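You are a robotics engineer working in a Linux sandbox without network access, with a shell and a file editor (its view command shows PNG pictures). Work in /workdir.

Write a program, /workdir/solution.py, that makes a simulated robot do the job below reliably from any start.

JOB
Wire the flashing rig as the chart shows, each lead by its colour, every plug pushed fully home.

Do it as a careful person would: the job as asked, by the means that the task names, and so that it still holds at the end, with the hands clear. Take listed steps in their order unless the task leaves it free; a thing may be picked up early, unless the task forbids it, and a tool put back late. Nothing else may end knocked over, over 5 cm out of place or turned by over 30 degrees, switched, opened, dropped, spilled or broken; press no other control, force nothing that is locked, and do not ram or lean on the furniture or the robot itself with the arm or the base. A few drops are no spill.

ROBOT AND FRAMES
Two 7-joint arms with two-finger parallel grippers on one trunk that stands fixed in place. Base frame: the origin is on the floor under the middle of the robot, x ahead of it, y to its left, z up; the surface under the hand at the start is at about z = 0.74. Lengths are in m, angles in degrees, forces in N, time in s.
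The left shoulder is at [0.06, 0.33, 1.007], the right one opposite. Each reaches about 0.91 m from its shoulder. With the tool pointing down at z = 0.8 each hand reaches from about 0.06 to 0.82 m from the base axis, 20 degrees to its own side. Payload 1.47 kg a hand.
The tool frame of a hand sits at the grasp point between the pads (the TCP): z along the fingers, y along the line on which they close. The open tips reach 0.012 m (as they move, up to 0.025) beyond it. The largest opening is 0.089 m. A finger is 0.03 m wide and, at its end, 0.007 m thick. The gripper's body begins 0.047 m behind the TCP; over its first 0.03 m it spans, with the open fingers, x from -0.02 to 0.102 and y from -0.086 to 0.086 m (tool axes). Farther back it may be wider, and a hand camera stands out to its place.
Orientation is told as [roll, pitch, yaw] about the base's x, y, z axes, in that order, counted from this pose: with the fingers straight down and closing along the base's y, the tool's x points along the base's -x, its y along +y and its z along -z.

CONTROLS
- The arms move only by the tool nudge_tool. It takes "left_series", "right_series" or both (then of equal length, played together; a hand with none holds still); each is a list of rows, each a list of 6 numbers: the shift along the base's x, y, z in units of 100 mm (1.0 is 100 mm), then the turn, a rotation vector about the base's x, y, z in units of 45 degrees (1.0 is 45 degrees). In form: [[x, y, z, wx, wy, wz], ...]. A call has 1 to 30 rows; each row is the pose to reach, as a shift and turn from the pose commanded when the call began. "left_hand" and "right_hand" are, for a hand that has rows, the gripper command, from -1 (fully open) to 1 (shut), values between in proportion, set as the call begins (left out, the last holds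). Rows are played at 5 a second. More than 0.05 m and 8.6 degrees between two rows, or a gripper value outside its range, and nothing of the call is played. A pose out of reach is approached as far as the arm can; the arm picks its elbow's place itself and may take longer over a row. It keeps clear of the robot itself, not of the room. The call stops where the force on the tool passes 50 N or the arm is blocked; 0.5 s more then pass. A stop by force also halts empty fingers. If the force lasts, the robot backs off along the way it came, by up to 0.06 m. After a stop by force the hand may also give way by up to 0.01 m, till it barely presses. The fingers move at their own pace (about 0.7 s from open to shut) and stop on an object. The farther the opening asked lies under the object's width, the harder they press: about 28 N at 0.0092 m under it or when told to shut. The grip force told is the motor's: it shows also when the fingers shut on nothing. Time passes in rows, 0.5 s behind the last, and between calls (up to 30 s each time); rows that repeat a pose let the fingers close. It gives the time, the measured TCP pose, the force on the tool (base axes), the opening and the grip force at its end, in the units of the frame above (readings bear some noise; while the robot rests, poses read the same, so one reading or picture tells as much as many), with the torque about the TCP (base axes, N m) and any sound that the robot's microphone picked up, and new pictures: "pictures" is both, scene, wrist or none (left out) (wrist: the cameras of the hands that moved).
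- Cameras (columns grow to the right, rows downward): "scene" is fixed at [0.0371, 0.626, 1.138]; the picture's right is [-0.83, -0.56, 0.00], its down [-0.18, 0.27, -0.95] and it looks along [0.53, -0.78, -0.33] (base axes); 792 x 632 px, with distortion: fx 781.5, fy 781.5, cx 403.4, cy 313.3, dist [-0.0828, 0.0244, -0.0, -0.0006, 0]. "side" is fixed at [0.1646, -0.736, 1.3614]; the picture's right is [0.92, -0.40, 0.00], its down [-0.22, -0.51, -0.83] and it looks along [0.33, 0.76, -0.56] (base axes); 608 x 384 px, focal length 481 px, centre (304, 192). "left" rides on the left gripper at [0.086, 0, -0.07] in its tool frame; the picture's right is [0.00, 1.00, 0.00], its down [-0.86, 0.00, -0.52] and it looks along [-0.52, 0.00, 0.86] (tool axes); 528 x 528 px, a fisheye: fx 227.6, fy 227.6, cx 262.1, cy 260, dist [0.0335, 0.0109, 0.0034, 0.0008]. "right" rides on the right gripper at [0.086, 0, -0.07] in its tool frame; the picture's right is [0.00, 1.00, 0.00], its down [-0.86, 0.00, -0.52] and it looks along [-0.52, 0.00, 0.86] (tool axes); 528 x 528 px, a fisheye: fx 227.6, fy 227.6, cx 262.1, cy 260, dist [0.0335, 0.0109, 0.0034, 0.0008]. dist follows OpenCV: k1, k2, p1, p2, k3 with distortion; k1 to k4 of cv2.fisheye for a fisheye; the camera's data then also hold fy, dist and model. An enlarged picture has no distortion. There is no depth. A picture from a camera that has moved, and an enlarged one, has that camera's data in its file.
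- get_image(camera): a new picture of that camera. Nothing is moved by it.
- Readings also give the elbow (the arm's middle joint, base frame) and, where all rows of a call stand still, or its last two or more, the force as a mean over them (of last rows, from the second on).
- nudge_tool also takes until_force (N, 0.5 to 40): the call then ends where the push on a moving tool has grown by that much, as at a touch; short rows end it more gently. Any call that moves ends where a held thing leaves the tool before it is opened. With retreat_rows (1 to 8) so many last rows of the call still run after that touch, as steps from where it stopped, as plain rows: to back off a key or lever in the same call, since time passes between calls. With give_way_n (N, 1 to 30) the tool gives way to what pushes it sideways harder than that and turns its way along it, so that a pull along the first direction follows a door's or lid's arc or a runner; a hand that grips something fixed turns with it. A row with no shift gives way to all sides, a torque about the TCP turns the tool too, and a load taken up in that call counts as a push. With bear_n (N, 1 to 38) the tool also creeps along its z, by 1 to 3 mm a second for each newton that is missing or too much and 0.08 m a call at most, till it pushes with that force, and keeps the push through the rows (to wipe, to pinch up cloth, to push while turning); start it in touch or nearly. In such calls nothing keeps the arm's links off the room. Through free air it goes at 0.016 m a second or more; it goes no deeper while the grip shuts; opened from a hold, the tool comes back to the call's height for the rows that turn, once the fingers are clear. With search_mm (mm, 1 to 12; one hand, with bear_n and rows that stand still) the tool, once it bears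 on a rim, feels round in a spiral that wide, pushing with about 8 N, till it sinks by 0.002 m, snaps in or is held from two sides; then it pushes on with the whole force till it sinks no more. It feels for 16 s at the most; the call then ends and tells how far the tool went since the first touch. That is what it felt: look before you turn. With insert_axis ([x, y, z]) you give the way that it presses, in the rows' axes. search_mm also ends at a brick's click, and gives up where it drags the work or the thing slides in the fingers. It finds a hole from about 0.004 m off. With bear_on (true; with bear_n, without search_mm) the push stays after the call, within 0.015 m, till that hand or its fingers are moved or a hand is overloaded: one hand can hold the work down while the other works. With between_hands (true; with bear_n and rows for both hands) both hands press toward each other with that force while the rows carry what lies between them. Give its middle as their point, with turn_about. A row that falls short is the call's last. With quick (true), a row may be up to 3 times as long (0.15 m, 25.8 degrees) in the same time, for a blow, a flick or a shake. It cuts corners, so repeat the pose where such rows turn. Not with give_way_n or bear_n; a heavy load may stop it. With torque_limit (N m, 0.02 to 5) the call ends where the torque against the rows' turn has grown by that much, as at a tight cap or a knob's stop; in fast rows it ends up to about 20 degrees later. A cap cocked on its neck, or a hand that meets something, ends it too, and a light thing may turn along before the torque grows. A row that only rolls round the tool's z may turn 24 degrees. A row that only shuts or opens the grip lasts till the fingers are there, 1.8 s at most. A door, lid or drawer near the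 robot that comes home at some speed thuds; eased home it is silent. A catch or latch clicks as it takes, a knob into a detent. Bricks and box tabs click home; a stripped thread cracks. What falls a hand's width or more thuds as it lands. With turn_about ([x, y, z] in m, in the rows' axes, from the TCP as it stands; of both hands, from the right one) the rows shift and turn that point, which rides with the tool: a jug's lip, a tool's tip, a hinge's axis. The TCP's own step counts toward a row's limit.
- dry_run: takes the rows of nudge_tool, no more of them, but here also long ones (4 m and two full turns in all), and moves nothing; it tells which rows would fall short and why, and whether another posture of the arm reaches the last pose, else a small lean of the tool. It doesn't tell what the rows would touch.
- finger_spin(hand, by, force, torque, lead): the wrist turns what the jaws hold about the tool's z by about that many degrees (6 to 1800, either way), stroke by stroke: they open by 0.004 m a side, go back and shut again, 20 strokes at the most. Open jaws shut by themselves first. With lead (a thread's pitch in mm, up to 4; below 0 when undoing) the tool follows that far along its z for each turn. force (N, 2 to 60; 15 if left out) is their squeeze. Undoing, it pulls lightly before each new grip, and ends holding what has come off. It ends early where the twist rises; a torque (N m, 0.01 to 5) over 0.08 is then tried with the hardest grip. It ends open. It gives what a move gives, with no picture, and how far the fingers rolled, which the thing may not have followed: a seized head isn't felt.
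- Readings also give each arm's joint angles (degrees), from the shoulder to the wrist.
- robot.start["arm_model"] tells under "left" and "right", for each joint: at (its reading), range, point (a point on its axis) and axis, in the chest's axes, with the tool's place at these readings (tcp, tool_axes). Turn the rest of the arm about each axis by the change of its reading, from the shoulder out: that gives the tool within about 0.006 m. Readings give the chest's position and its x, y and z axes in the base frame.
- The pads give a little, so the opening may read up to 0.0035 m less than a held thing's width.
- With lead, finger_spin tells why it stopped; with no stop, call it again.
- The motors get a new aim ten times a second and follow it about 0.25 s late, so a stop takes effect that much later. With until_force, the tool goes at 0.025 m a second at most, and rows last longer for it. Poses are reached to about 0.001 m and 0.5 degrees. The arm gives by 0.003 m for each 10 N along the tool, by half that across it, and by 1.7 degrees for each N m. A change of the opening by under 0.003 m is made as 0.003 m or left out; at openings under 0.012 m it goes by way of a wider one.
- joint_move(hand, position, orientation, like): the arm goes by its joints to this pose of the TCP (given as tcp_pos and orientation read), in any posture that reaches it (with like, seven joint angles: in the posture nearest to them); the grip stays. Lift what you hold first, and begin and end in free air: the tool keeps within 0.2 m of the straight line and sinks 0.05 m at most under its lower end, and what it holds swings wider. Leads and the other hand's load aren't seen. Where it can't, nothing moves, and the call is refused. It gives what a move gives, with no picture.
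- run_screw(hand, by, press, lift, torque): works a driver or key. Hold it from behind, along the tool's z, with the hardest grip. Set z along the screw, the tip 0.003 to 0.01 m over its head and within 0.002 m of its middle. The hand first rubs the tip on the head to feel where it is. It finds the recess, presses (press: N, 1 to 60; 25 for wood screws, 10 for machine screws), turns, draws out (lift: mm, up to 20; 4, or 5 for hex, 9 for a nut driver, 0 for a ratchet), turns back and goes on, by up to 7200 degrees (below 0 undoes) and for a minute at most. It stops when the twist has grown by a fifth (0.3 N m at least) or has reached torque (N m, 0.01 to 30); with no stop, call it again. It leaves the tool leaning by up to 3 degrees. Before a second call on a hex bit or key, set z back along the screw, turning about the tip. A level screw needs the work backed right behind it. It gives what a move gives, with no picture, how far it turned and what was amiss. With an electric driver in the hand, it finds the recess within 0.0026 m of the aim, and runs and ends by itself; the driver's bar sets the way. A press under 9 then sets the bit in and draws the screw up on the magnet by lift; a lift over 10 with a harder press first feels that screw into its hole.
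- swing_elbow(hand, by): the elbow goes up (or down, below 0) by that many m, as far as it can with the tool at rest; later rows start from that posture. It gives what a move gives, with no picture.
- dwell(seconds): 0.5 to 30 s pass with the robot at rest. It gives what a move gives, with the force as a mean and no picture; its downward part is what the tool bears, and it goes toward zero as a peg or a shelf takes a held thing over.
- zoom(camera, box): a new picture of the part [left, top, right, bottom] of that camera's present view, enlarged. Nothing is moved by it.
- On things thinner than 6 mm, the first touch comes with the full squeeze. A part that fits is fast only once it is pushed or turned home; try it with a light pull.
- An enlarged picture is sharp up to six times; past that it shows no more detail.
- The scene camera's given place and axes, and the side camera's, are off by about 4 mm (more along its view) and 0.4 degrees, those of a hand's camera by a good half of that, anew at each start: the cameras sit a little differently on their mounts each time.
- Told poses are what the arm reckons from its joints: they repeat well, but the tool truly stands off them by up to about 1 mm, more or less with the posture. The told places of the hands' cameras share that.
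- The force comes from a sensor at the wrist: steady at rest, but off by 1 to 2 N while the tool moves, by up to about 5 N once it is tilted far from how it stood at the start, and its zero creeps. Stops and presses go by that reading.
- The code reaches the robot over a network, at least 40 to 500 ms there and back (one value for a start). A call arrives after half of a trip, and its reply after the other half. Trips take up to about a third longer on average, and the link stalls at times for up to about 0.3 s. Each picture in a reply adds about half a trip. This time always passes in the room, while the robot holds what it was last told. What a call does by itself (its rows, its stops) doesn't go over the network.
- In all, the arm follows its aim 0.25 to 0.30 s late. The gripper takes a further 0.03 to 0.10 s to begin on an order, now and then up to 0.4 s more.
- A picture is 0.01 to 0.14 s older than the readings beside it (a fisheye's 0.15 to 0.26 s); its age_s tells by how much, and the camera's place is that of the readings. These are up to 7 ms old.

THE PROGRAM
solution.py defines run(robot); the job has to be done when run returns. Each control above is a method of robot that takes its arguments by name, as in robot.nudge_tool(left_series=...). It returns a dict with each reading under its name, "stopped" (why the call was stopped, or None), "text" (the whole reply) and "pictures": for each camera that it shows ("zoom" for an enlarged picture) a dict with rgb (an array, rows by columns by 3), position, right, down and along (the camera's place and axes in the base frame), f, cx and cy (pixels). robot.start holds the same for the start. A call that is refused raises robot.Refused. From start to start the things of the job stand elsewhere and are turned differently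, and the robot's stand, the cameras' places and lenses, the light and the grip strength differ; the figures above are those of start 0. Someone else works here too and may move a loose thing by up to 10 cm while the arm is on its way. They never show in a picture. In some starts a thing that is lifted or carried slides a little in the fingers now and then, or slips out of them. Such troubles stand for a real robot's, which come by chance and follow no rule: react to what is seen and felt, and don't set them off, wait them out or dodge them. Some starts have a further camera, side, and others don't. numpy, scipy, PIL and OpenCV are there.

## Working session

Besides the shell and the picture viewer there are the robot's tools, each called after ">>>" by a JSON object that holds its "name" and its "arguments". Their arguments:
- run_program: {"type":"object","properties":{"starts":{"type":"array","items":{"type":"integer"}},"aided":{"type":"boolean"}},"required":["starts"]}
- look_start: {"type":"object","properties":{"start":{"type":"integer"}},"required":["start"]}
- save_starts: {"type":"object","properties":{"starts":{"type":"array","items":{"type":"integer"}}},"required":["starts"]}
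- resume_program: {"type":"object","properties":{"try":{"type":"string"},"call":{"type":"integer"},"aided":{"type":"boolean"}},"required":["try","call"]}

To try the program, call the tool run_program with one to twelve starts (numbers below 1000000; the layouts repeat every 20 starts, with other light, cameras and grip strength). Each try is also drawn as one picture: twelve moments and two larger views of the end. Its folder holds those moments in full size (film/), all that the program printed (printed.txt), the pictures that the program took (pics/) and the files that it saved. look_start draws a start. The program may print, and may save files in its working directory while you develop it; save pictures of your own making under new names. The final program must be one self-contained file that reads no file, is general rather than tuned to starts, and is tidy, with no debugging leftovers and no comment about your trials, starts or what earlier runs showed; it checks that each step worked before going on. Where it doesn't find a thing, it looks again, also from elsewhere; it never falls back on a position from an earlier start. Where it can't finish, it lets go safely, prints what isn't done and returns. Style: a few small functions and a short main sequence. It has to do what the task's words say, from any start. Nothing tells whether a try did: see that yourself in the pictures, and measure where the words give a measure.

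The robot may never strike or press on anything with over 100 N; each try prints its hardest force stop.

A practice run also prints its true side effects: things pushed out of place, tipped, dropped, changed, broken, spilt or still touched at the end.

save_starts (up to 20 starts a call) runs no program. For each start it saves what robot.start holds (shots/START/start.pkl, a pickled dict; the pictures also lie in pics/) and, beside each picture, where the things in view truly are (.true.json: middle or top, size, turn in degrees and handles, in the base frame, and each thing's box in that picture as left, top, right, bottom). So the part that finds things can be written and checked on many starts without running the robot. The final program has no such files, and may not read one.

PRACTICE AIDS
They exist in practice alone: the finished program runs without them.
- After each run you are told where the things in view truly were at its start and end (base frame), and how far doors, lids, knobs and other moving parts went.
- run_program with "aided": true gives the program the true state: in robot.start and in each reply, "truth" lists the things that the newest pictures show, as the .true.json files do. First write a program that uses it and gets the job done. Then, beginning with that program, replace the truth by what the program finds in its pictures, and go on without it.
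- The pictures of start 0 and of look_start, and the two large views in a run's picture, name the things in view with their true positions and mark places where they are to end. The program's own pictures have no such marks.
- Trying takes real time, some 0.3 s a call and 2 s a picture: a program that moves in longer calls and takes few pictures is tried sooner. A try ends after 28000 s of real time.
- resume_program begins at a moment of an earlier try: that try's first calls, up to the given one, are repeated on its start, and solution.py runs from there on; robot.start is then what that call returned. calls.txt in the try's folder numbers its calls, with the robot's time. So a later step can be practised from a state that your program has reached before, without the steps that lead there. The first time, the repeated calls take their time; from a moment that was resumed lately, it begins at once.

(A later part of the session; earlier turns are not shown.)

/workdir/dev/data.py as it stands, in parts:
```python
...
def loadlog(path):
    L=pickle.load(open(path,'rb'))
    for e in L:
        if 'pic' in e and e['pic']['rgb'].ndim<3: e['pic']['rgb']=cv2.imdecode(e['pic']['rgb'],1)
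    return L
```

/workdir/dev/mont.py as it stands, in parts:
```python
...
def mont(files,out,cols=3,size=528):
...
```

View /workdir/tmp/m.png

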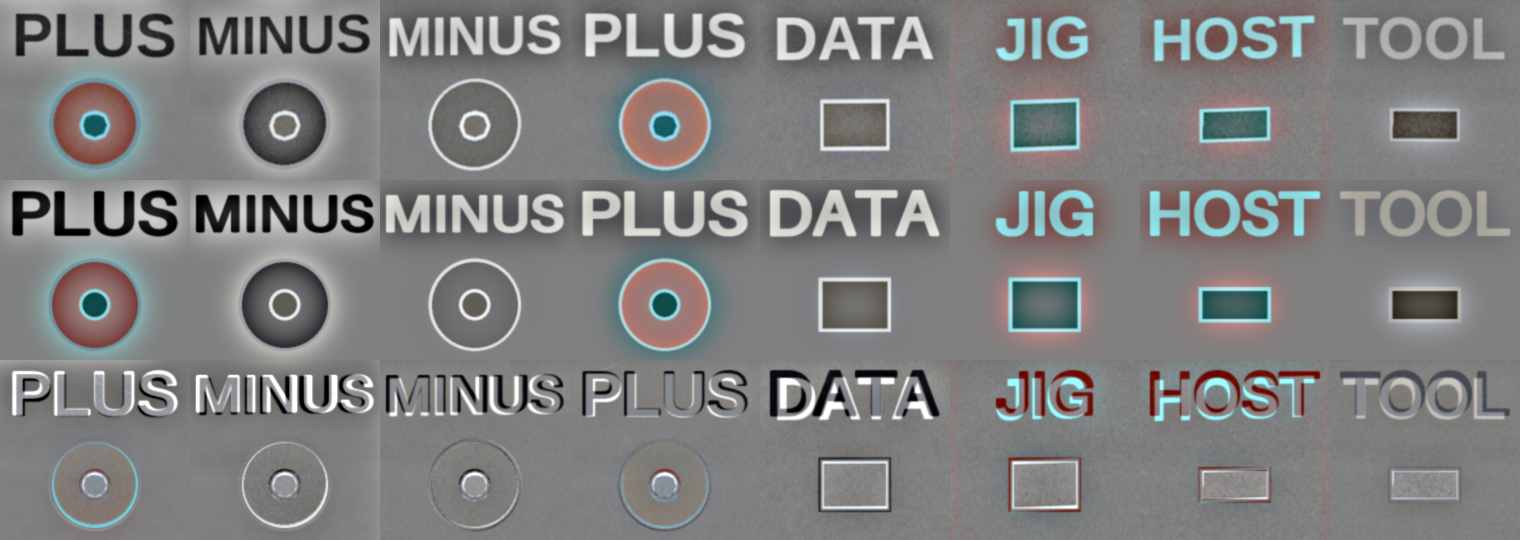

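```bash
cd /workdir; ls; ls dev tmp runs; cat dev/vis.py; cat dev/base.py; cat dev/data.py
```

```text
dev
pics
runs
shots
solution.py
start0
tmp
dev:
aided2.py
base.py
data.py
geo.py
kin.py
mont.py
probe1.py
probe2.py
vis.py

runs:
002_start0
003_start0
004_start0
005_start0
006_start0
007_start0
008_start1
008_start13
008_start18
008_start3
008_start4
008_start9
009_start13
010_start4
011_start0
012_start0
013_start10
013_start13
013_start2
013_start4
013_start8

tmp:
m.png
m2.png
r.py
s.py
scene_0.png
scene_1.png
scene_2.png
scene_3.png
scene_4.png
t1.py
v.py
from collections import namedtuple
from functools import lru_cache
import cv2, numpy as np
from PIL import Image, ImageDraw, ImageFont
from scipy.optimize import least_squares, minimize
from scipy.spatial.transform import Rotation

MM=0.001
UP=np.array([0.,0.,1.])
Socket=namedtuple('Socket','box label letters face ring hole')
CREAM,DARK,RED,GREY=(175,165,140),(36,35,34),(145,35,26),(88,90,92)
SOCKETS={
 'sP':Socket('DC SUPPLY','PLUS',(33,9.3),CREAM,RED,None),
 'sM':Socket('DC SUPPLY','MINUS',(35.5,7.8),CREAM,(24,22,20),None),
 'jM':Socket('BOARD JIG','MINUS',(35.5,7.8),DARK,(24,22,20),None),
 'jP':Socket('BOARD JIG','PLUS',(33,9.3),DARK,RED,None),
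 'jD':Socket('BOARD JIG','DATA',(34,9.3),DARK,None,(13,9.4)),
 'bJ':Socket('SERVICE BOX','JIG',(19.5,9.3),RED,None,(13,9.4)),
 'bH':Socket('SERVICE BOX','HOST',(34,9.3),RED,None,(13,5.6)),
 'cT':Socket('COMPUTER','TOOL',(34,9.3),GREY,None,(13,5.6)),
}
def axes(yaw):
    c,s=np.cos(np.radians(yaw)),np.sin(np.radians(yaw))
    return np.array([c,s,0.]),np.array([-s,c,0.])
class View:
    def __init__(s,pic,R=None,eye=None):
        s.rgb=pic['rgb']; s.eye=pic['position'] if eye is None else eye
        s.R=np.array([pic['right'],pic['down'],pic['along']]) if R is None else R
        s.P=np.array([[pic['f'],0,pic['cx']],[0,pic['f'],pic['cy']],[0,0,1]])@s.R
        s.log=np.log(s.rgb.astype(np.float32)+15)
    def patch(s,img,centre,u,v,size,res):
        w,h=2*round(size[0]/res),2*round(size[1]/res); u,v=u*res*MM/2,v*res*MM/2
        corner=centre-u*(w-1)/2-v*(h-1)/2
        H=s.P@np.column_stack([u,v,corner-s.eye])
        big=cv2.warpPerspective(img,H,(w,h),flags=cv2.INTER_LINEAR|cv2.WARP_INVERSE_MAP,borderMode=cv2.BORDER_REPLICATE)
        return cv2.resize(big,(w//2,h//2),interpolation=cv2.INTER_AREA)
    def at_height(s,X,z):
        return s.eye+(X-s.eye)*(z-s.eye[2])/(X[2]-s.eye[2])
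def detail(img,res):
    return cv2.GaussianBlur(img,(0,0),0.7)-cv2.GaussianBlur(img,(0,0),3/res)
@lru_cache(None)
def socket_template(sock,res,labelled):
    k=10; im=Image.new('RGB',(60*k,80*k),sock.face); d=ImageDraw.Draw(im)
    def box(w,h): return [(30-w/2)*k,(40-h/2)*k,(30+w/2)*k-1,(40+h/2)*k-1]
    rim,hole=(125,120,112),(18,15,10)
    if sock.ring:
        for dia,col in ((18.5,rim),(17.2,sock.ring),(6.3,rim),(4.9,hole)): d.ellipse(box(dia,dia),col)
    else:
        w,h=sock.hole; d.rectangle(box(w+1.5,h+1.5),rim); d.rectangle(box(w,h),hole)
    t=Image.new('L',(500,150)); ImageDraw.Draw(t).text((10,10),sock.label,255,ImageFont.load_default(100),stroke_width=3)
    w,h=sock.letters; t=t.crop(t.getbbox()).resize((round(w*k),round(h*k)))
    im.paste(hole if sock.face==CREAM else (175,168,150),(round((30-w/2)*k),round((40-18.3-h/2)*k)),t)
    img=np.log(np.float32(im)+15); img=cv2.resize(img,(round(60/res),round(80/res)),interpolation=cv2.INTER_AREA)
    img=detail(img,res)
    hw,top,bot=(19,25,11) if labelled else (11,11,11)
    c0,r0,r1=round((30-hw)/res),round((40-top)/res),round((40+bot)/res)
    return img[r0:r1,c0:img.shape[1]-c0],np.array([(img.shape[1]-1)/2-c0,(img.shape[0]-1)/2-r0])
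def peak(m):
    _,best,_,(c,r)=cv2.minMaxLoc(m); at=np.array([c,r],float)
    for i,line,k in ((0,m[r],c),(1,m[:,c],r)):
        if 0<k<len(line)-1:
            a,b,e=line[k-1:k+2]; at[i]+=0.5*(a-e)/min(a-2*b+e,-1e-9)
    return best,at
def match_face(view,sock,centre,yaw,size,res,labelled=True):
    right=-axes(yaw)[1]; T,mid=socket_template(sock,res,labelled)
    img=detail(view.patch(view.log,centre,right,-UP,size,res),res)
    score,at=peak(cv2.matchTemplate(img,T,cv2.TM_CCOEFF_NORMED))
    u,v=(at+mid-(np.array(img.shape[1::-1])-1)/2)*res*MM
    return score,centre+right*u-UP*v
def refine_socket(view,sock,X,yaw,z):
    for span in (6,2):
        X=view.at_height(X,z); ys=yaw+span*np.arange(-2,3)
        res=[match_face(view,sock,X,a,(52,66),0.4) for a in ys]
        score,at=peak(np.float32([[r[0] for r in res]])); yaw=np.interp(at[0],range(5),ys); X=res[round(at[0])][1]
    s2,X=match_face(view,sock,view.at_height(X,z),yaw,(30,30),0.2,False)
    return score,s2,view.at_height(X,z),yaw
import numpy as np, pickle
from scipy.spatial.transform import Rotation as Rot
class R:
    def __init__(s,robot): s.r=robot; s.st=robot.start
    def pos(s,h): return np.array(s.st[h+'_tcp_pos'])
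    def show(s,h,tag=''):
        st=s.st
        snd=[l for l in st['text'].split('\n') if not l.startswith(('left','right','chest','time_s'))]
        print(f"{tag:14s} t={st['time_s']} p={(s.pos(h)*1000).round(1)} o={st[h+'_orientation']} F={st[h+'_force']} M={st[h+'_wrist_torque']} w={st[h+'_grip_width']} g={st[h+'_gripper_force']} stop={st['stopped']} {snd}")
    def goto(s,h,pos,rpy=(0,0,0),grip=None,step=0.03,hold=2,**kw):
        st=s.st
        p=s.pos(h); Q=Rot.from_euler('xyz',st[h+'_orientation'],degrees=True)
        d=np.array(pos)-p; w=(Rot.from_euler('xyz',rpy,degrees=True)*Q.inv()).as_rotvec(degrees=True)
        n=int(min(30-hold,max(2,np.ceil(np.linalg.norm(d)/step),np.ceil(np.linalg.norm(w)/6))))
        rows=[list(d*10*k/n)+list(w/45*k/n) for k in range(1,n+1)]
        rows+= [rows[-1]]*hold
        a={h+'_series':rows}
        if grip is not None: a[h+'_hand']=grip
        a.update(kw); s.st=s.r.nudge_tool(**a); return s.st
    def shift(s,h,d,n=2,hold=2,grip=None,**kw):
        rows=[list(np.array(d)*10*k/n)+[0,0,0] for k in range(1,n+1)]
        rows+= [rows[-1]]*hold
        a={h+'_series':rows}
        if grip is not None: a[h+'_hand']=grip
        a.update(kw); s.st=s.r.nudge_tool(**a); return s.st
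    def zoom(s,cam,box): return s.r.zoom(camera=cam,box=box)['pictures']['zoom']
def G(w): return 1-2*w/0.0889
import pickle,cv2,numpy as np
def loadlog(path):
    L=pickle.load(open(path,'rb'))
    for e in L:
        if 'pic' in e and e['pic']['rgb'].ndim<3: e['pic']['rgb']=cv2.imdecode(e['pic']['rgb'],1)
    return L
```

```bash
cd /workdir; cat dev/aided2.py; cat tmp/t1.py; cat solution.py; cat dev/geo.py; cat dev/mont.py
```

```text
import numpy as np, pickle
from scipy.spatial.transform import Rotation as Rot
class R:
    def __init__(s,robot): s.r=robot; s.st=robot.start
    def pos(s,h): return np.array(s.st[h+'_tcp_pos'])
    def show(s,h,tag=''):
        st=s.st
        snd=[l for l in st['text'].split('\n') if not l.startswith(('left','right','chest','time_s'))]
        print(f"{tag:14s} t={st['time_s']} p={(s.pos(h)*1000).round(1)} o={st[h+'_orientation']} F={st[h+'_force']} M={st[h+'_wrist_torque']} w={st[h+'_grip_width']} g={st[h+'_gripper_force']} stop={st['stopped']} {snd}")
    def goto(s,h,pos,rpy=(0,0,0),grip=None,step=0.03,hold=2,**kw):
        st=s.st
        p=s.pos(h); Q=Rot.from_euler('xyz',st[h+'_orientation'],degrees=True)
        d=np.array(pos)-p; w=(Rot.from_euler('xyz',rpy,degrees=True)*Q.inv()).as_rotvec(degrees=True)
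        n=int(min(30-hold,max(2,np.ceil(np.linalg.norm(d)/step),np.ceil(np.linalg.norm(w)/6))))
        rows=[list(d*10*k/n)+list(w/45*k/n) for k in range(1,n+1)]
        rows+= [rows[-1]]*hold
        a={h+'_series':rows}
        if grip is not None: a[h+'_hand']=grip
        a.update(kw); s.st=s.r.nudge_tool(**a); return s.st
    def shift(s,h,d,n=2,hold=2,grip=None,**kw):
        rows=[list(np.array(d)*10*k/n)+[0,0,0] for k in range(1,n+1)]
        rows+= [rows[-1]]*hold
        a={h+'_series':rows}
        if grip is not None: a[h+'_hand']=grip
        a.update(kw); s.st=s.r.nudge_tool(**a); return s.st
    def zoom(s,cam,box): return s.r.zoom(camera=cam,box=box)['pictures']['zoom']
def G(w): return 1-2*w/0.0889
import sys
SOCK=[('red','bench supply',0.0,+1),('red','board jig',0.012,-1),('black','bench supply',-0.042,+1),('black','board jig',0.056,-1),
      ('yellow','board jig',-0.050,+1),('yellow','service box',0.024,-1),('white','service box',-0.024,+1),('white','mini computer',0,-1)]
def run(robot):
    old=sys.stdout; sys.stdout=open('log.txt','w',buffering=1)
    try: run2(robot)
    finally: sys.stdout=old
def run2(robot):
    r=R(robot); B=[212,275,312,375]
    known={}
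    def note(st):
        cur={}
        for t in st.get('truth',[]): cur.setdefault(t['name'],[]).append(t)
        for k,v in cur.items():
            if k in known and 'lead' not in k:
                for t in v:
                    d=min(np.abs(np.array(t['centre'])-u['centre']).max() for u in known[k])
                    if d>0.0035 and t['centre'][2]<0.765 or (d>0.0035 and 'plug' not in k): print('MOVED',k,[u['centre'] for u in known[k]],t['centre'],t['yaw'],t['tilt'],st['time_s'])
        known.update(cur)
    note(robot.start)
    cur=None
    for col,box,off,side in SOCK:
        ps=[t for t in known[col+' plug'] if t['centre'][2]<0.765]
        p=max(ps,key=lambda t:side*t['centre'][1])
        h='left' if p['centre'][1]>0.0 else 'right'; o='right' if h=='left' else 'left'
        if h!=cur:
            q=r.pos(o); r.goto(o,(q[0],q[1],max(q[2],0.95)))
            r.goto(o,(0.35,0.55 if o=='left' else -0.45,1.02)); cur=h
        st=r.goto(h,(p['centre'][0]-0.02,p['centre'][1],0.86),pictures='both',grip=G(0.0889)); note(st)
        ps=[t for t in known[col+' plug'] if t['centre'][2]<0.765]
        p=max(ps,key=lambda t:side*t['centre'][1]); print('PLUG',h,col,p['centre'],p['yaw'],p['tilt'],p['foot_top_z'])
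        yaw=p['yaw']+90; a=np.array([np.cos(np.radians(yaw)),np.sin(np.radians(yaw)),0])
        L=p['size'][2]; front=np.array(p['centre'])+a*(0.038-L/2); nose=L-0.038
        g=front-a*0.017; w=p['size'][0]
        r.goto(h,(g[0],g[1],0.80),(0,0,yaw),grip=G(w+0.008))
        r.goto(h,(g[0],g[1],0.7725),(0,0,yaw),step=0.01); r.show(h,'down')
        r.shift(h,(0,0,0),n=3,grip=1); r.show(h,'shut')
        r.zoom(h,B)
        dz=r.pos(h)[2]-p['centre'][2]
        r.goto(h,(g[0],g[1],0.805),(0,0,yaw),step=0.01); r.show(h,'lift')
        b=known[box][0]; by=b['yaw']+90; n=np.array([np.cos(np.radians(by)),np.sin(np.radians(by)),0]); s=np.array([-n[1],n[0],0])
        S=np.array(b['centre'])-n*0.05+s*off; S[2]=0.772
        T=S-n*(0.017+nose+0.012); 
        r.goto(h,(T[0],T[1],0.805),(0,0,by),step=0.015); r.show(h,'carry')
        T=S-n*(0.017+nose+0.003); 
        st=r.goto(h,(T[0],T[1],0.772+dz),(0,0,by),step=0.01); r.show(h,'pre')
        r.zoom(h,B)
        if r.st[h+'_grip_width']<0.008:
            print('LOST'); r.shift(h,(-0.01,0,0.07),n=4,pictures='both',grip=-1); print(r.st['truth']); continue
        r.shift(h,(0,0,0),n=2,hold=0,bear_n=8,search_mm=3,insert_axis=list(n)); r.show(h,'search')
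        snap='snap' in r.st.get('heard','')
        q=r.pos(h); home=(S-q)@n-0.017; over=0; need=0
        if not snap:
            r.goto(h,q+n*(home+0.004),(0,0,by),step=0.003,hold=1); r.show(h,'push'); snap='snap' in r.st.get('heard',''); over=home+0.004
            while not snap and -r.st[h+'_force'][0]<42 and over<home+0.03:
                need=-r.st[h+'_force'][0]
                r.shift(h,n*0.002+[0,0,0.0002],n=1,hold=1); over+=0.002; r.show(h,'push'); snap='snap' in r.st.get('heard','')
            r.shift(h,-n*(over-(r.pos(h)-q)@n),n=3); r.show(h,'relax')
        print('RESULT',col,'snap',snap,'need',need,'depth',round(((r.pos(h)-S)@n+0.017)*1000,1))
        r.shift(h,(0,0,0),n=3,grip=G(w+0.008)); r.show(h,'open')
        r.zoom(h,B)
        st=r.shift(h,(-0.005,0,0.07),n=4,pictures='both'); note(st)
        print('AFTER',[(t['centre'],t['yaw'],t['tilt']) for t in known[col+' plug']],S)
import sys,time; sys.path.insert(0,'dev')
from data import *; from vis import *; from mont import mont
np.set_printoptions(precision=2,suppress=True,linewidth=150)
ims=[]
for s in (2,4,8,10,13):
    L=loadlog(f'runs/013_start{s}/log.pkl'); print('start',s)
    for e in L:
        if not e['tag'].startswith(('sock','cal')): continue
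        n=e['tag'].split()[1]; v=View(e['pic']); X0=e['X']
        t=time.time(); sc,X=match_face(v,SOCKETS[n],X0,0,(70,80),0.8)
        r=refine_socket(v,SOCKETS[n],X,0,0.772)
        if s in(2,4) and e['tag'][0]=='s' or r[0]<0.75 or abs(r[3])>2: print(e['tag'],e['ori'],round(sc,2),round(r[0],2),round(r[1],2),(r[2]-X0)*1000,round(r[3],1),round(time.time()-t,2))
        if s==2 and e['tag'][0]=='s':
            a=detail(v.patch(v.log,r[2]+UP*0.007,-axes(r[3])[1],-UP,(60,56),0.2),0.2)[50:230,55:245]; T=socket_template(SOCKETS[n],0.2,True)[0]
            ims.append(np.vstack([a,T,a-T])[:,:,::-1]*100+128)
cv2.imwrite('tmp/m.png',np.hstack(ims).clip(0,255).astype(np.uint8))
import numpy as np, pickle
from scipy.spatial.transform import Rotation as Rot
class R:
    def __init__(s,robot): s.r=robot; s.st=robot.start
    def pos(s,h): return np.array(s.st[h+'_tcp_pos'])
    def show(s,h,tag=''):
        st=s.st
        snd=[l for l in st['text'].split('\n') if not l.startswith(('left','right','chest','time_s'))]
        print(f"{tag:14s} t={st['time_s']} p={(s.pos(h)*1000).round(1)} o={st[h+'_orientation']} F={st[h+'_force']} M={st[h+'_wrist_torque']} w={st[h+'_grip_width']} g={st[h+'_gripper_force']} stop={st['stopped']} {snd}")
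    def goto(s,h,pos,rpy=(0,0,0),grip=None,step=0.03,hold=2,**kw):
        st=s.st
        p=s.pos(h); Q=Rot.from_euler('xyz',st[h+'_orientation'],degrees=True)
        d=np.array(pos)-p; w=(Rot.from_euler('xyz',rpy,degrees=True)*Q.inv()).as_rotvec(degrees=True)
        n=int(min(30-hold,max(2,np.ceil(np.linalg.norm(d)/step),np.ceil(np.linalg.norm(w)/6))))
        rows=[list(d*10*k/n)+list(w/45*k/n) for k in range(1,n+1)]
        rows+= [rows[-1]]*hold
        a={h+'_series':rows}
        if grip is not None: a[h+'_hand']=grip
        a.update(kw); s.st=s.r.nudge_tool(**a); return s.st
    def shift(s,h,d,n=2,hold=2,grip=None,**kw):
        rows=[list(np.array(d)*10*k/n)+[0,0,0] for k in range(1,n+1)]
        rows+= [rows[-1]]*hold
        a={h+'_series':rows}
        if grip is not None: a[h+'_hand']=grip
        a.update(kw); s.st=s.r.nudge_tool(**a); return s.st
    def zoom(s,cam,box): return s.r.zoom(camera=cam,box=box)['pictures']['zoom']
def G(w): return 1-2*w/0.0889
import cv2
LIKE=[90,-45,-75,135,-55,68,-130]
def proj(p,X):
    X=np.asarray(X,float)-p['position']; x,y,z=X@p['right'],X@p['down'],X@p['along']
    r=np.hypot(x,y)+1e-12; t=np.arctan2(r,z); k=p['dist']; s=t*(1+k[0]*t**2+k[1]*t**4+k[2]*t**6+k[3]*t**8)/r
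    return np.array([p['f']*x*s+p['cx'],p['fy']*y*s+p['cy']])
def run(robot):
    r=R(robot); log=[]; known={}
    def note(st):
        cur={}
        for t in st.get('truth',[]): cur.setdefault(t['name'],[]).append(t)
        known.update(cur)
    note(robot.start)
    def shot(h,tag,X=None,half=50,box=None):
        if box is None:
            p=dict(robot.start['pictures'][h]); Q=Rot.from_euler('xyz',r.st[h+'_orientation'],degrees=True).as_matrix()@np.diag([-1,1,-1.])
            p['position']=r.pos(h)+Q@[0.086,0,-0.07]; p['right']=Q@[0,1,0]; p['down']=Q@[-0.856,0,-0.517]; p['along']=Q@[-0.517,0,0.856]
            c=proj(p,X).round().astype(int); box=[int(c[0]-half),int(c[1]-half),int(c[0]+half),int(c[1]+half)]
        z=robot.zoom(camera=h,box=box); note(z)
        pic=z['pictures']['zoom']; pic['rgb']=cv2.imencode('.png',pic['rgb'])[1]
        log.append(dict(tag=tag,hand=h,pic=pic,pos=r.pos(h),ori=r.st[h+'_orientation'],X=X,known=dict(known),joints=r.st[h+'_joint angles']))
    for h,s in (('left',1),('right',-1)):
        try: r.st=robot.joint_move(hand=h,position=[0.39,0.3*s,1.0],orientation=[0,0,0],like=LIKE)
        except robot.Refused as e: print('refused',e)
        print(h,r.st[h+'_joint angles'],r.st[h+'_elbow'],r.st['time_s'])
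    for h,s in (('left',1),('right',-1)):
        r.goto(h,(0.39,0.19*s,0.98),pictures='wrist'); note(r.st)
        shot(h,'survey',box=[142,110,382,350])
    S={}
    for name,box,off in (('sP','bench supply',0),('sM','bench supply',-.042),('jM','board jig',.056),('jP','board jig',.012),('jD','board jig',-.05),('bJ','service box',.024),('bH','service box',-.024),('cT','mini computer',0)):
        if box not in known: continue
        b=known[box][0]; by=np.radians(b['yaw']+90); n=np.array([np.cos(by),np.sin(by),0]); s=np.array([-n[1],n[0],0])
        X=np.array(b['centre'])-n*0.05+s*off; X[2]=0.772; S[name]=X
    for h,o,names,cols in (('left','right',['sP','sM','jM','jP'],['red','black']),('right','left',['jD','bJ','bH','cT'],['yellow','white'])):
        q=r.pos(o); r.goto(o,(q[0],q[1],0.98)); r.goto(o,(0.39,0.45 if o=='left' else -0.45,1.0))
        names=[n for n in names if n in S]
        X=S[names[0]]; r.goto(h,X+[-0.06,0,0.12])
        for d,rpy in (((-.045,0,.045),(0,0,0)),((-.11,0,.05),(0,0,0)),((-.04,0,.10),(0,0,0)),((-.05,0,.06),(0,0,25)),((-.05,0,.06),(0,0,-25)),((-.05,0,.07),(0,12,0)),((-.05,0,.07),(0,-12,0))):
            r.goto(h,X+d,rpy); shot(h,'cal '+names[0],X)
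        for n in names:
            r.goto(h,S[n]+[-.045,0,.045]); shot(h,'sock '+n,S[n])
        for c in cols:
            ps=known[c+' plug']; M=np.mean([p['centre'] for p in ps],0)
            r.goto(h,M+[0,0,0.15]); shot(h,'lead '+c,M,half=120)
            p=ps[0]; r.goto(h,np.array(p['centre'])+[0.02,0,0.085]); shot(h,'plug '+c,np.array(p['centre']),half=55)
        print(h,r.st[h+'_joint angles'],r.st[h+'_elbow'],r.st['time_s'])
    pickle.dump(log,open('log.pkl','wb'))
import numpy as np, cv2, json
def load(path):
    p=json.load(open(path+'.json')); p={k:(np.array(v) if isinstance(v,list) else v) for k,v in p.items()}
    p['rgb']=cv2.imread(path+'.png')[:,:,::-1].copy(); return p
def project(p,X):
    X=np.asarray(X,float)-p['position']
    x,y,z=X@p['right'],X@p['down'],X@p['along']
    m=p.get('model')
    if m=='fisheye':
        r=np.hypot(x,y)+1e-12; t=np.arctan2(r,z); k=p['dist']
        s=t*(1+k[0]*t**2+k[1]*t**4+k[2]*t**6+k[3]*t**8)/r
        return np.stack([p['f']*x*s+p['cx'],p['fy']*y*s+p['cy']],-1)
    x,y=x/z,y/z
    if m=='radial':
        k=p['dist']; r2=x*x+y*y; s=1+k[0]*r2+k[1]*r2**2+k[4]*r2**3
        x,y=x*s+2*k[2]*x*y+k[3]*(r2+2*x*x),y*s+k[2]*(r2+2*y*y)+2*k[3]*x*y
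    return np.stack([p['f']*x+p['cx'],p.get('fy',p['f'])*y+p['cy']],-1)
def rect(p,o,u,v,nu,nv,res):
    a,b=np.meshgrid(np.arange(nu)*res,np.arange(nv)*res)
    X=np.array(o)+a[...,None]*np.array(u)+b[...,None]*np.array(v)
    q=project(p,X).astype(np.float32)
    return cv2.remap(p['rgb'],q[...,0],q[...,1],cv2.INTER_CUBIC)
def grid(im,res,step=0.01,lab0=(0,0),sg=(1,1)):
    im=im[:,:,::-1].copy(); n=step/res
    for i in range(int(im.shape[1]/n)+1):
        x=int(round(i*n)); im[:8,x:x+1]=(0,255,255); im[::4,x:x+1]=(0,160,160)
        cv2.putText(im,str(int(round(lab0[0]+sg[0]*i*step*1000))),(x+2,20),0,.35,(0,255,255),1)
    for i in range(int(im.shape[0]/n)+1):
        y=int(round(i*n)); im[y:y+1,::4]=(0,160,160)
        cv2.putText(im,str(int(round(lab0[1]+sg[1]*i*step*1000))),(2,y+12),0,.35,(0,255,255),1)
    return im
import sys,cv2,numpy as np
def mont(files,out,cols=3,size=528):
    ims=[]
    for f in files:
        im=cv2.imread(f) if isinstance(f,str) else f
        s=size/max(im.shape[:2]); im=cv2.resize(im,None,fx=s,fy=s,interpolation=cv2.INTER_AREA if s<1 else cv2.INTER_CUBIC)
        c=np.zeros((size,size,3),np.uint8); c[:im.shape[0],:im.shape[1]]=im[:size,:size]
        if isinstance(f,str): cv2.putText(c,f.split('/')[-1][:-4],(5,18),0,.55,(0,255,0),1)
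        ims.append(c)
    while len(ims)%cols: ims.append(np.zeros_like(ims[0]))
    cv2.imwrite(out,np.vstack([np.hstack(ims[i:i+cols]) for i in range(0,len(ims),cols)]))
if __name__=='__main__':
    mont(sys.argv[4:],sys.argv[1],int(sys.argv[2]),int(sys.argv[3]))
```

View /workdir/start0/pics/000_scene.png

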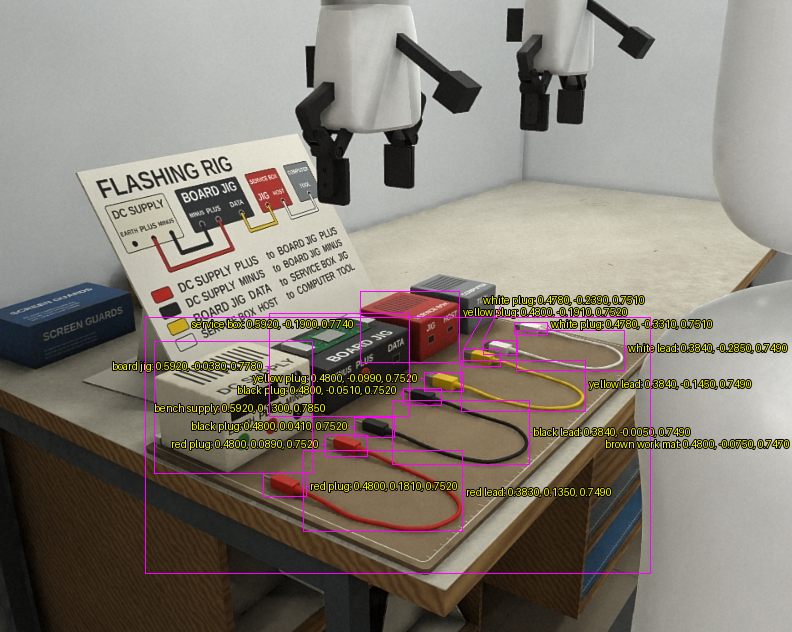

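```bash
cd /workdir; cat > tmp/t2.py <<'E'
import sys; sys.path.insert(0,'dev')
from data import *; from mont import mont
L=loadlog('runs/013_start2/log.pkl')
print([(e['tag'],e['pic']['rgb'].shape,round(e['pic']['f'])) for e in L])
print(L[0]['pic'].keys())
sel=[e for e in L if e['tag'].startswith(('survey','lead','plug'))][:6]+[e for e in L if e['tag'].startswith('sock')][:6]
mont([e['pic']['rgb'][:,:,::-1] for e in sel],'tmp/m.png',4,450)
print(L[-1]['known'])
E
python3 tmp/t2.py
```

```text
[('survey', (528, 528, 3), 394), ('survey', (528, 528, 3), 394), ('cal sP', (528, 528, 3), 1064), ('cal sP', (528, 528, 3), 926), ('cal sP', (528, 528, 3), 1148), ('cal sP', (528, 528, 3), 1076), ('cal sP', (528, 528, 3), 1076), ('cal sP', (528, 528, 3), 1054), ('cal sP', (528, 528, 3), 1139), ('sock sP', (528, 528, 3), 1066), ('sock sM', (528, 528, 3), 1061), ('sock jM', (528, 528, 3), 1064), ('sock jP', (528, 528, 3), 1061), ('lead red', (528, 528, 3), 385), ('plug red', (528, 528, 3), 1026), ('lead black', (528, 528, 3), 386), ('plug black', (528, 528, 3), 1026), ('cal jD', (528, 528, 3), 1061), ('cal jD', (528, 528, 3), 926), ('cal jD', (528, 528, 3), 1148), ('cal jD', (528, 528, 3), 1075), ('cal jD', (528, 528, 3), 1078), ('cal jD', (528, 528, 3), 1054), ('cal jD', (528, 528, 3), 1140), ('sock jD', (528, 528, 3), 1064), ('sock bJ', (528, 528, 3), 1061), ('sock bH', (528, 528, 3), 1064), ('sock cT', (528, 528, 3), 1064), ('lead yellow', (528, 528, 3), 386), ('plug yellow', (528, 528, 3), 1026), ('lead white', (528, 528, 3), 386), ('plug white', (528, 528, 3), 1026)]
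dict_keys(['position', 'right', 'down', 'along', 'f', 'cx', 'cy', 'age_s', 'rgb'])
{'red lead': [{'name': 'red lead', 'centre': [0.329, 0.131, 0.749], 'corners': [[0.283, 0.157, 0.748], [0.278, 0.108, 0.748], [0.402, 0.085, 0.752], [0.402, 0.177, 0.752]], 'top_z': 0.752}], 'red plug': [{'name': 'red plug', 'centre': [0.426, 0.177, 0.752], 'size': [0.012, 0.012, 0.052], 'yaw': -90.0, 'tilt': 90, 'foot_top_z': [0.746, 0.758]}, {'name': 'red plug', 'centre': [0.426, 0.085, 0.752], 'size': [0.012, 0.012, 0.052], 'yaw': -90.0, 'tilt': 90, 'foot_top_z': [0.746, 0.758]}], 'black lead': [{'name': 'black lead', 'centre': [0.329, -0.009, 0.749], 'corners': [[0.289, 0.025, 0.748], [0.289, -0.042, 0.748], [0.402, -0.055, 0.752], [0.402, 0.037, 0.752]], 'top_z': 0.752}], 'black plug': [{'name': 'black plug', 'centre': [0.426, 0.037, 0.752], 'size': [0.012, 0.012, 0.052], 'yaw': -90.0, 'tilt': 90, 'foot_top_z': [0.746, 0.758]}, {'name': 'black plug', 'centre': [0.426, -0.055, 0.752], 'size': [0.012, 0.012, 0.052], 'yaw': -90.0, 'tilt': 90, 'foot_top_z': [0.746, 0.758]}], 'yellow lead': [{'name': 'yellow lead', 'centre': [0.329, -0.149, 0.749], 'corners': [[0.28, -0.126, 0.748], [0.278, -0.172, 0.748], [0.402, -0.195, 0.752], [0.402, -0.103, 0.752]], 'top_z': 0.753}], 'yellow plug': [{'name': 'yellow plug', 'centre': [0.425, -0.103, 0.752], 'size': [0.015, 0.013, 0.051], 'yaw': -90.0, 'tilt': 90, 'foot_top_z': [0.746, 0.759]}, {'name': 'yellow plug', 'centre': [0.425, -0.195, 0.752], 'size': [0.015, 0.013, 0.051], 'yaw': -90.0, 'tilt': 90, 'foot_top_z': [0.746, 0.759]}], 'white lead': [{'name': 'white lead', 'centre': [0.329, -0.289, 0.749], 'corners': [[0.289, -0.255, 0.748], [0.289, -0.322, 0.748], [0.402, -0.335, 0.751], [0.402, -0.243, 0.751]], 'top_z': 0.751}], 'white plug': [{'name':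 'white plug', 'centre': [0.423, -0.243, 0.751], 'size': [0.016, 0.01, 0.047], 'yaw': -90.0, 'tilt': 90, 'foot_top_z': [0.746, 0.756]}, {'name': 'white plug', 'centre': [0.423, -0.335, 0.751], 'size': [0.016, 0.01, 0.047], 'yaw': -90.0, 'tilt': 90, 'foot_top_z': [0.746, 0.756]}], 'bench supply': [{'name': 'bench supply', 'centre': [0.538, 0.126, 0.785], 'size': [0.125, 0.1, 0.078], 'yaw': -90.0, 'tilt': 0, 'foot_top_z': [0.746, 0.824]}], 'board jig': [{'name': 'board jig', 'centre': [0.538, -0.042, 0.778], 'size': [0.16, 0.1, 0.064], 'yaw': -90.0, 'tilt': 0, 'foot_top_z': [0.746, 0.81]}], 'brown work mat': [{'name': 'brown work mat', 'centre': [0.426, -0.079, 0.747], 'size': [0.558, 0.349, 0.015], 'yaw': -90.0, 'tilt': 0, 'foot_top_z': [0.74, 0.755]}], 'service box': [{'name': 'service box', 'centre': [0.538, -0.194, 0.774], 'size': [0.095, 0.1, 0.056], 'yaw': -90.0, 'tilt': 0, 'foot_top_z': [0.746, 0.802]}], 'mini computer': [{'name': 'mini computer', 'centre': [0.538, -0.307, 0.774], 'size': [0.08, 0.1, 0.056], 'yaw': -90.0, 'tilt': 0, 'foot_top_z': [0.746, 0.802]}]}
```

View /workdir/tmp/m.png

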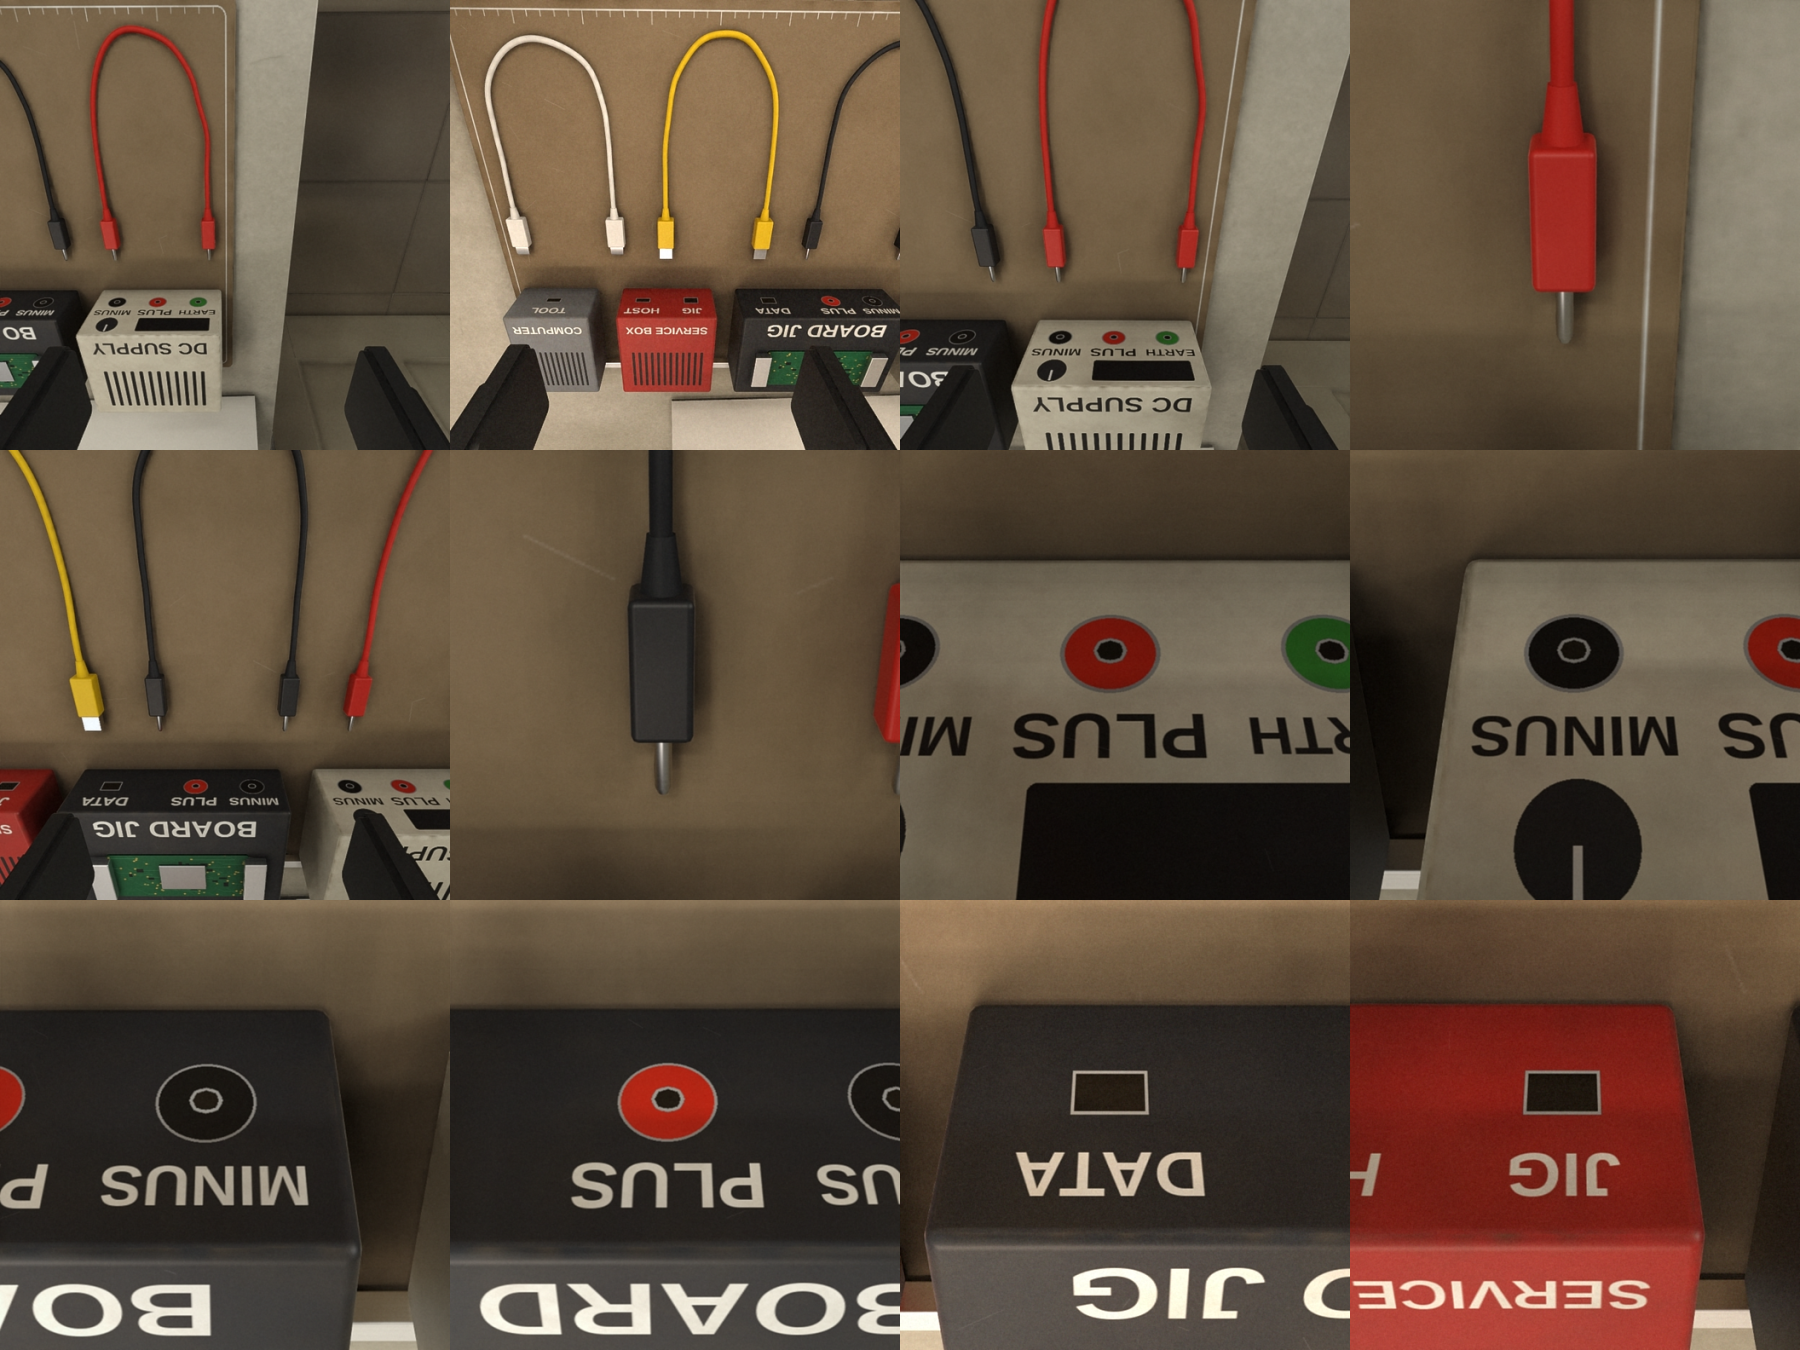

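```bash
cd /workdir; ls runs/008_start9/pics | grep zoom.png | head -30 | tr '\n' ' '; python3 - <<'E'
import glob,sys; sys.path.insert(0,'dev')
from mont import mont
f=sorted(glob.glob('runs/008_start9/pics/*_zoom.png')); g=sorted(glob.glob('runs/008_start3/pics/*_zoom.png'))
mont([f[i] for i in (0,1,2,7,13,16,19,22)]+[g[i] for i in (4,10,16,22)],'tmp/m.png',4,480)
E
```

```text
009_zoom.png 014_zoom.png 018_zoom.png 025_zoom.png 030_zoom.png 036_zoom.png 043_zoom.png 048_zoom.png 057_zoom.png 064_zoom.png 069_zoom.png 078_zoom.png 084_zoom.png 089_zoom.png 093_zoom.png 099_zoom.png 104_zoom.png 113_zoom.png 121_zoom.png 126_zoom.png 133_zoom.png 139_zoom.png 143_zoom.png 149_zoom.png 
```

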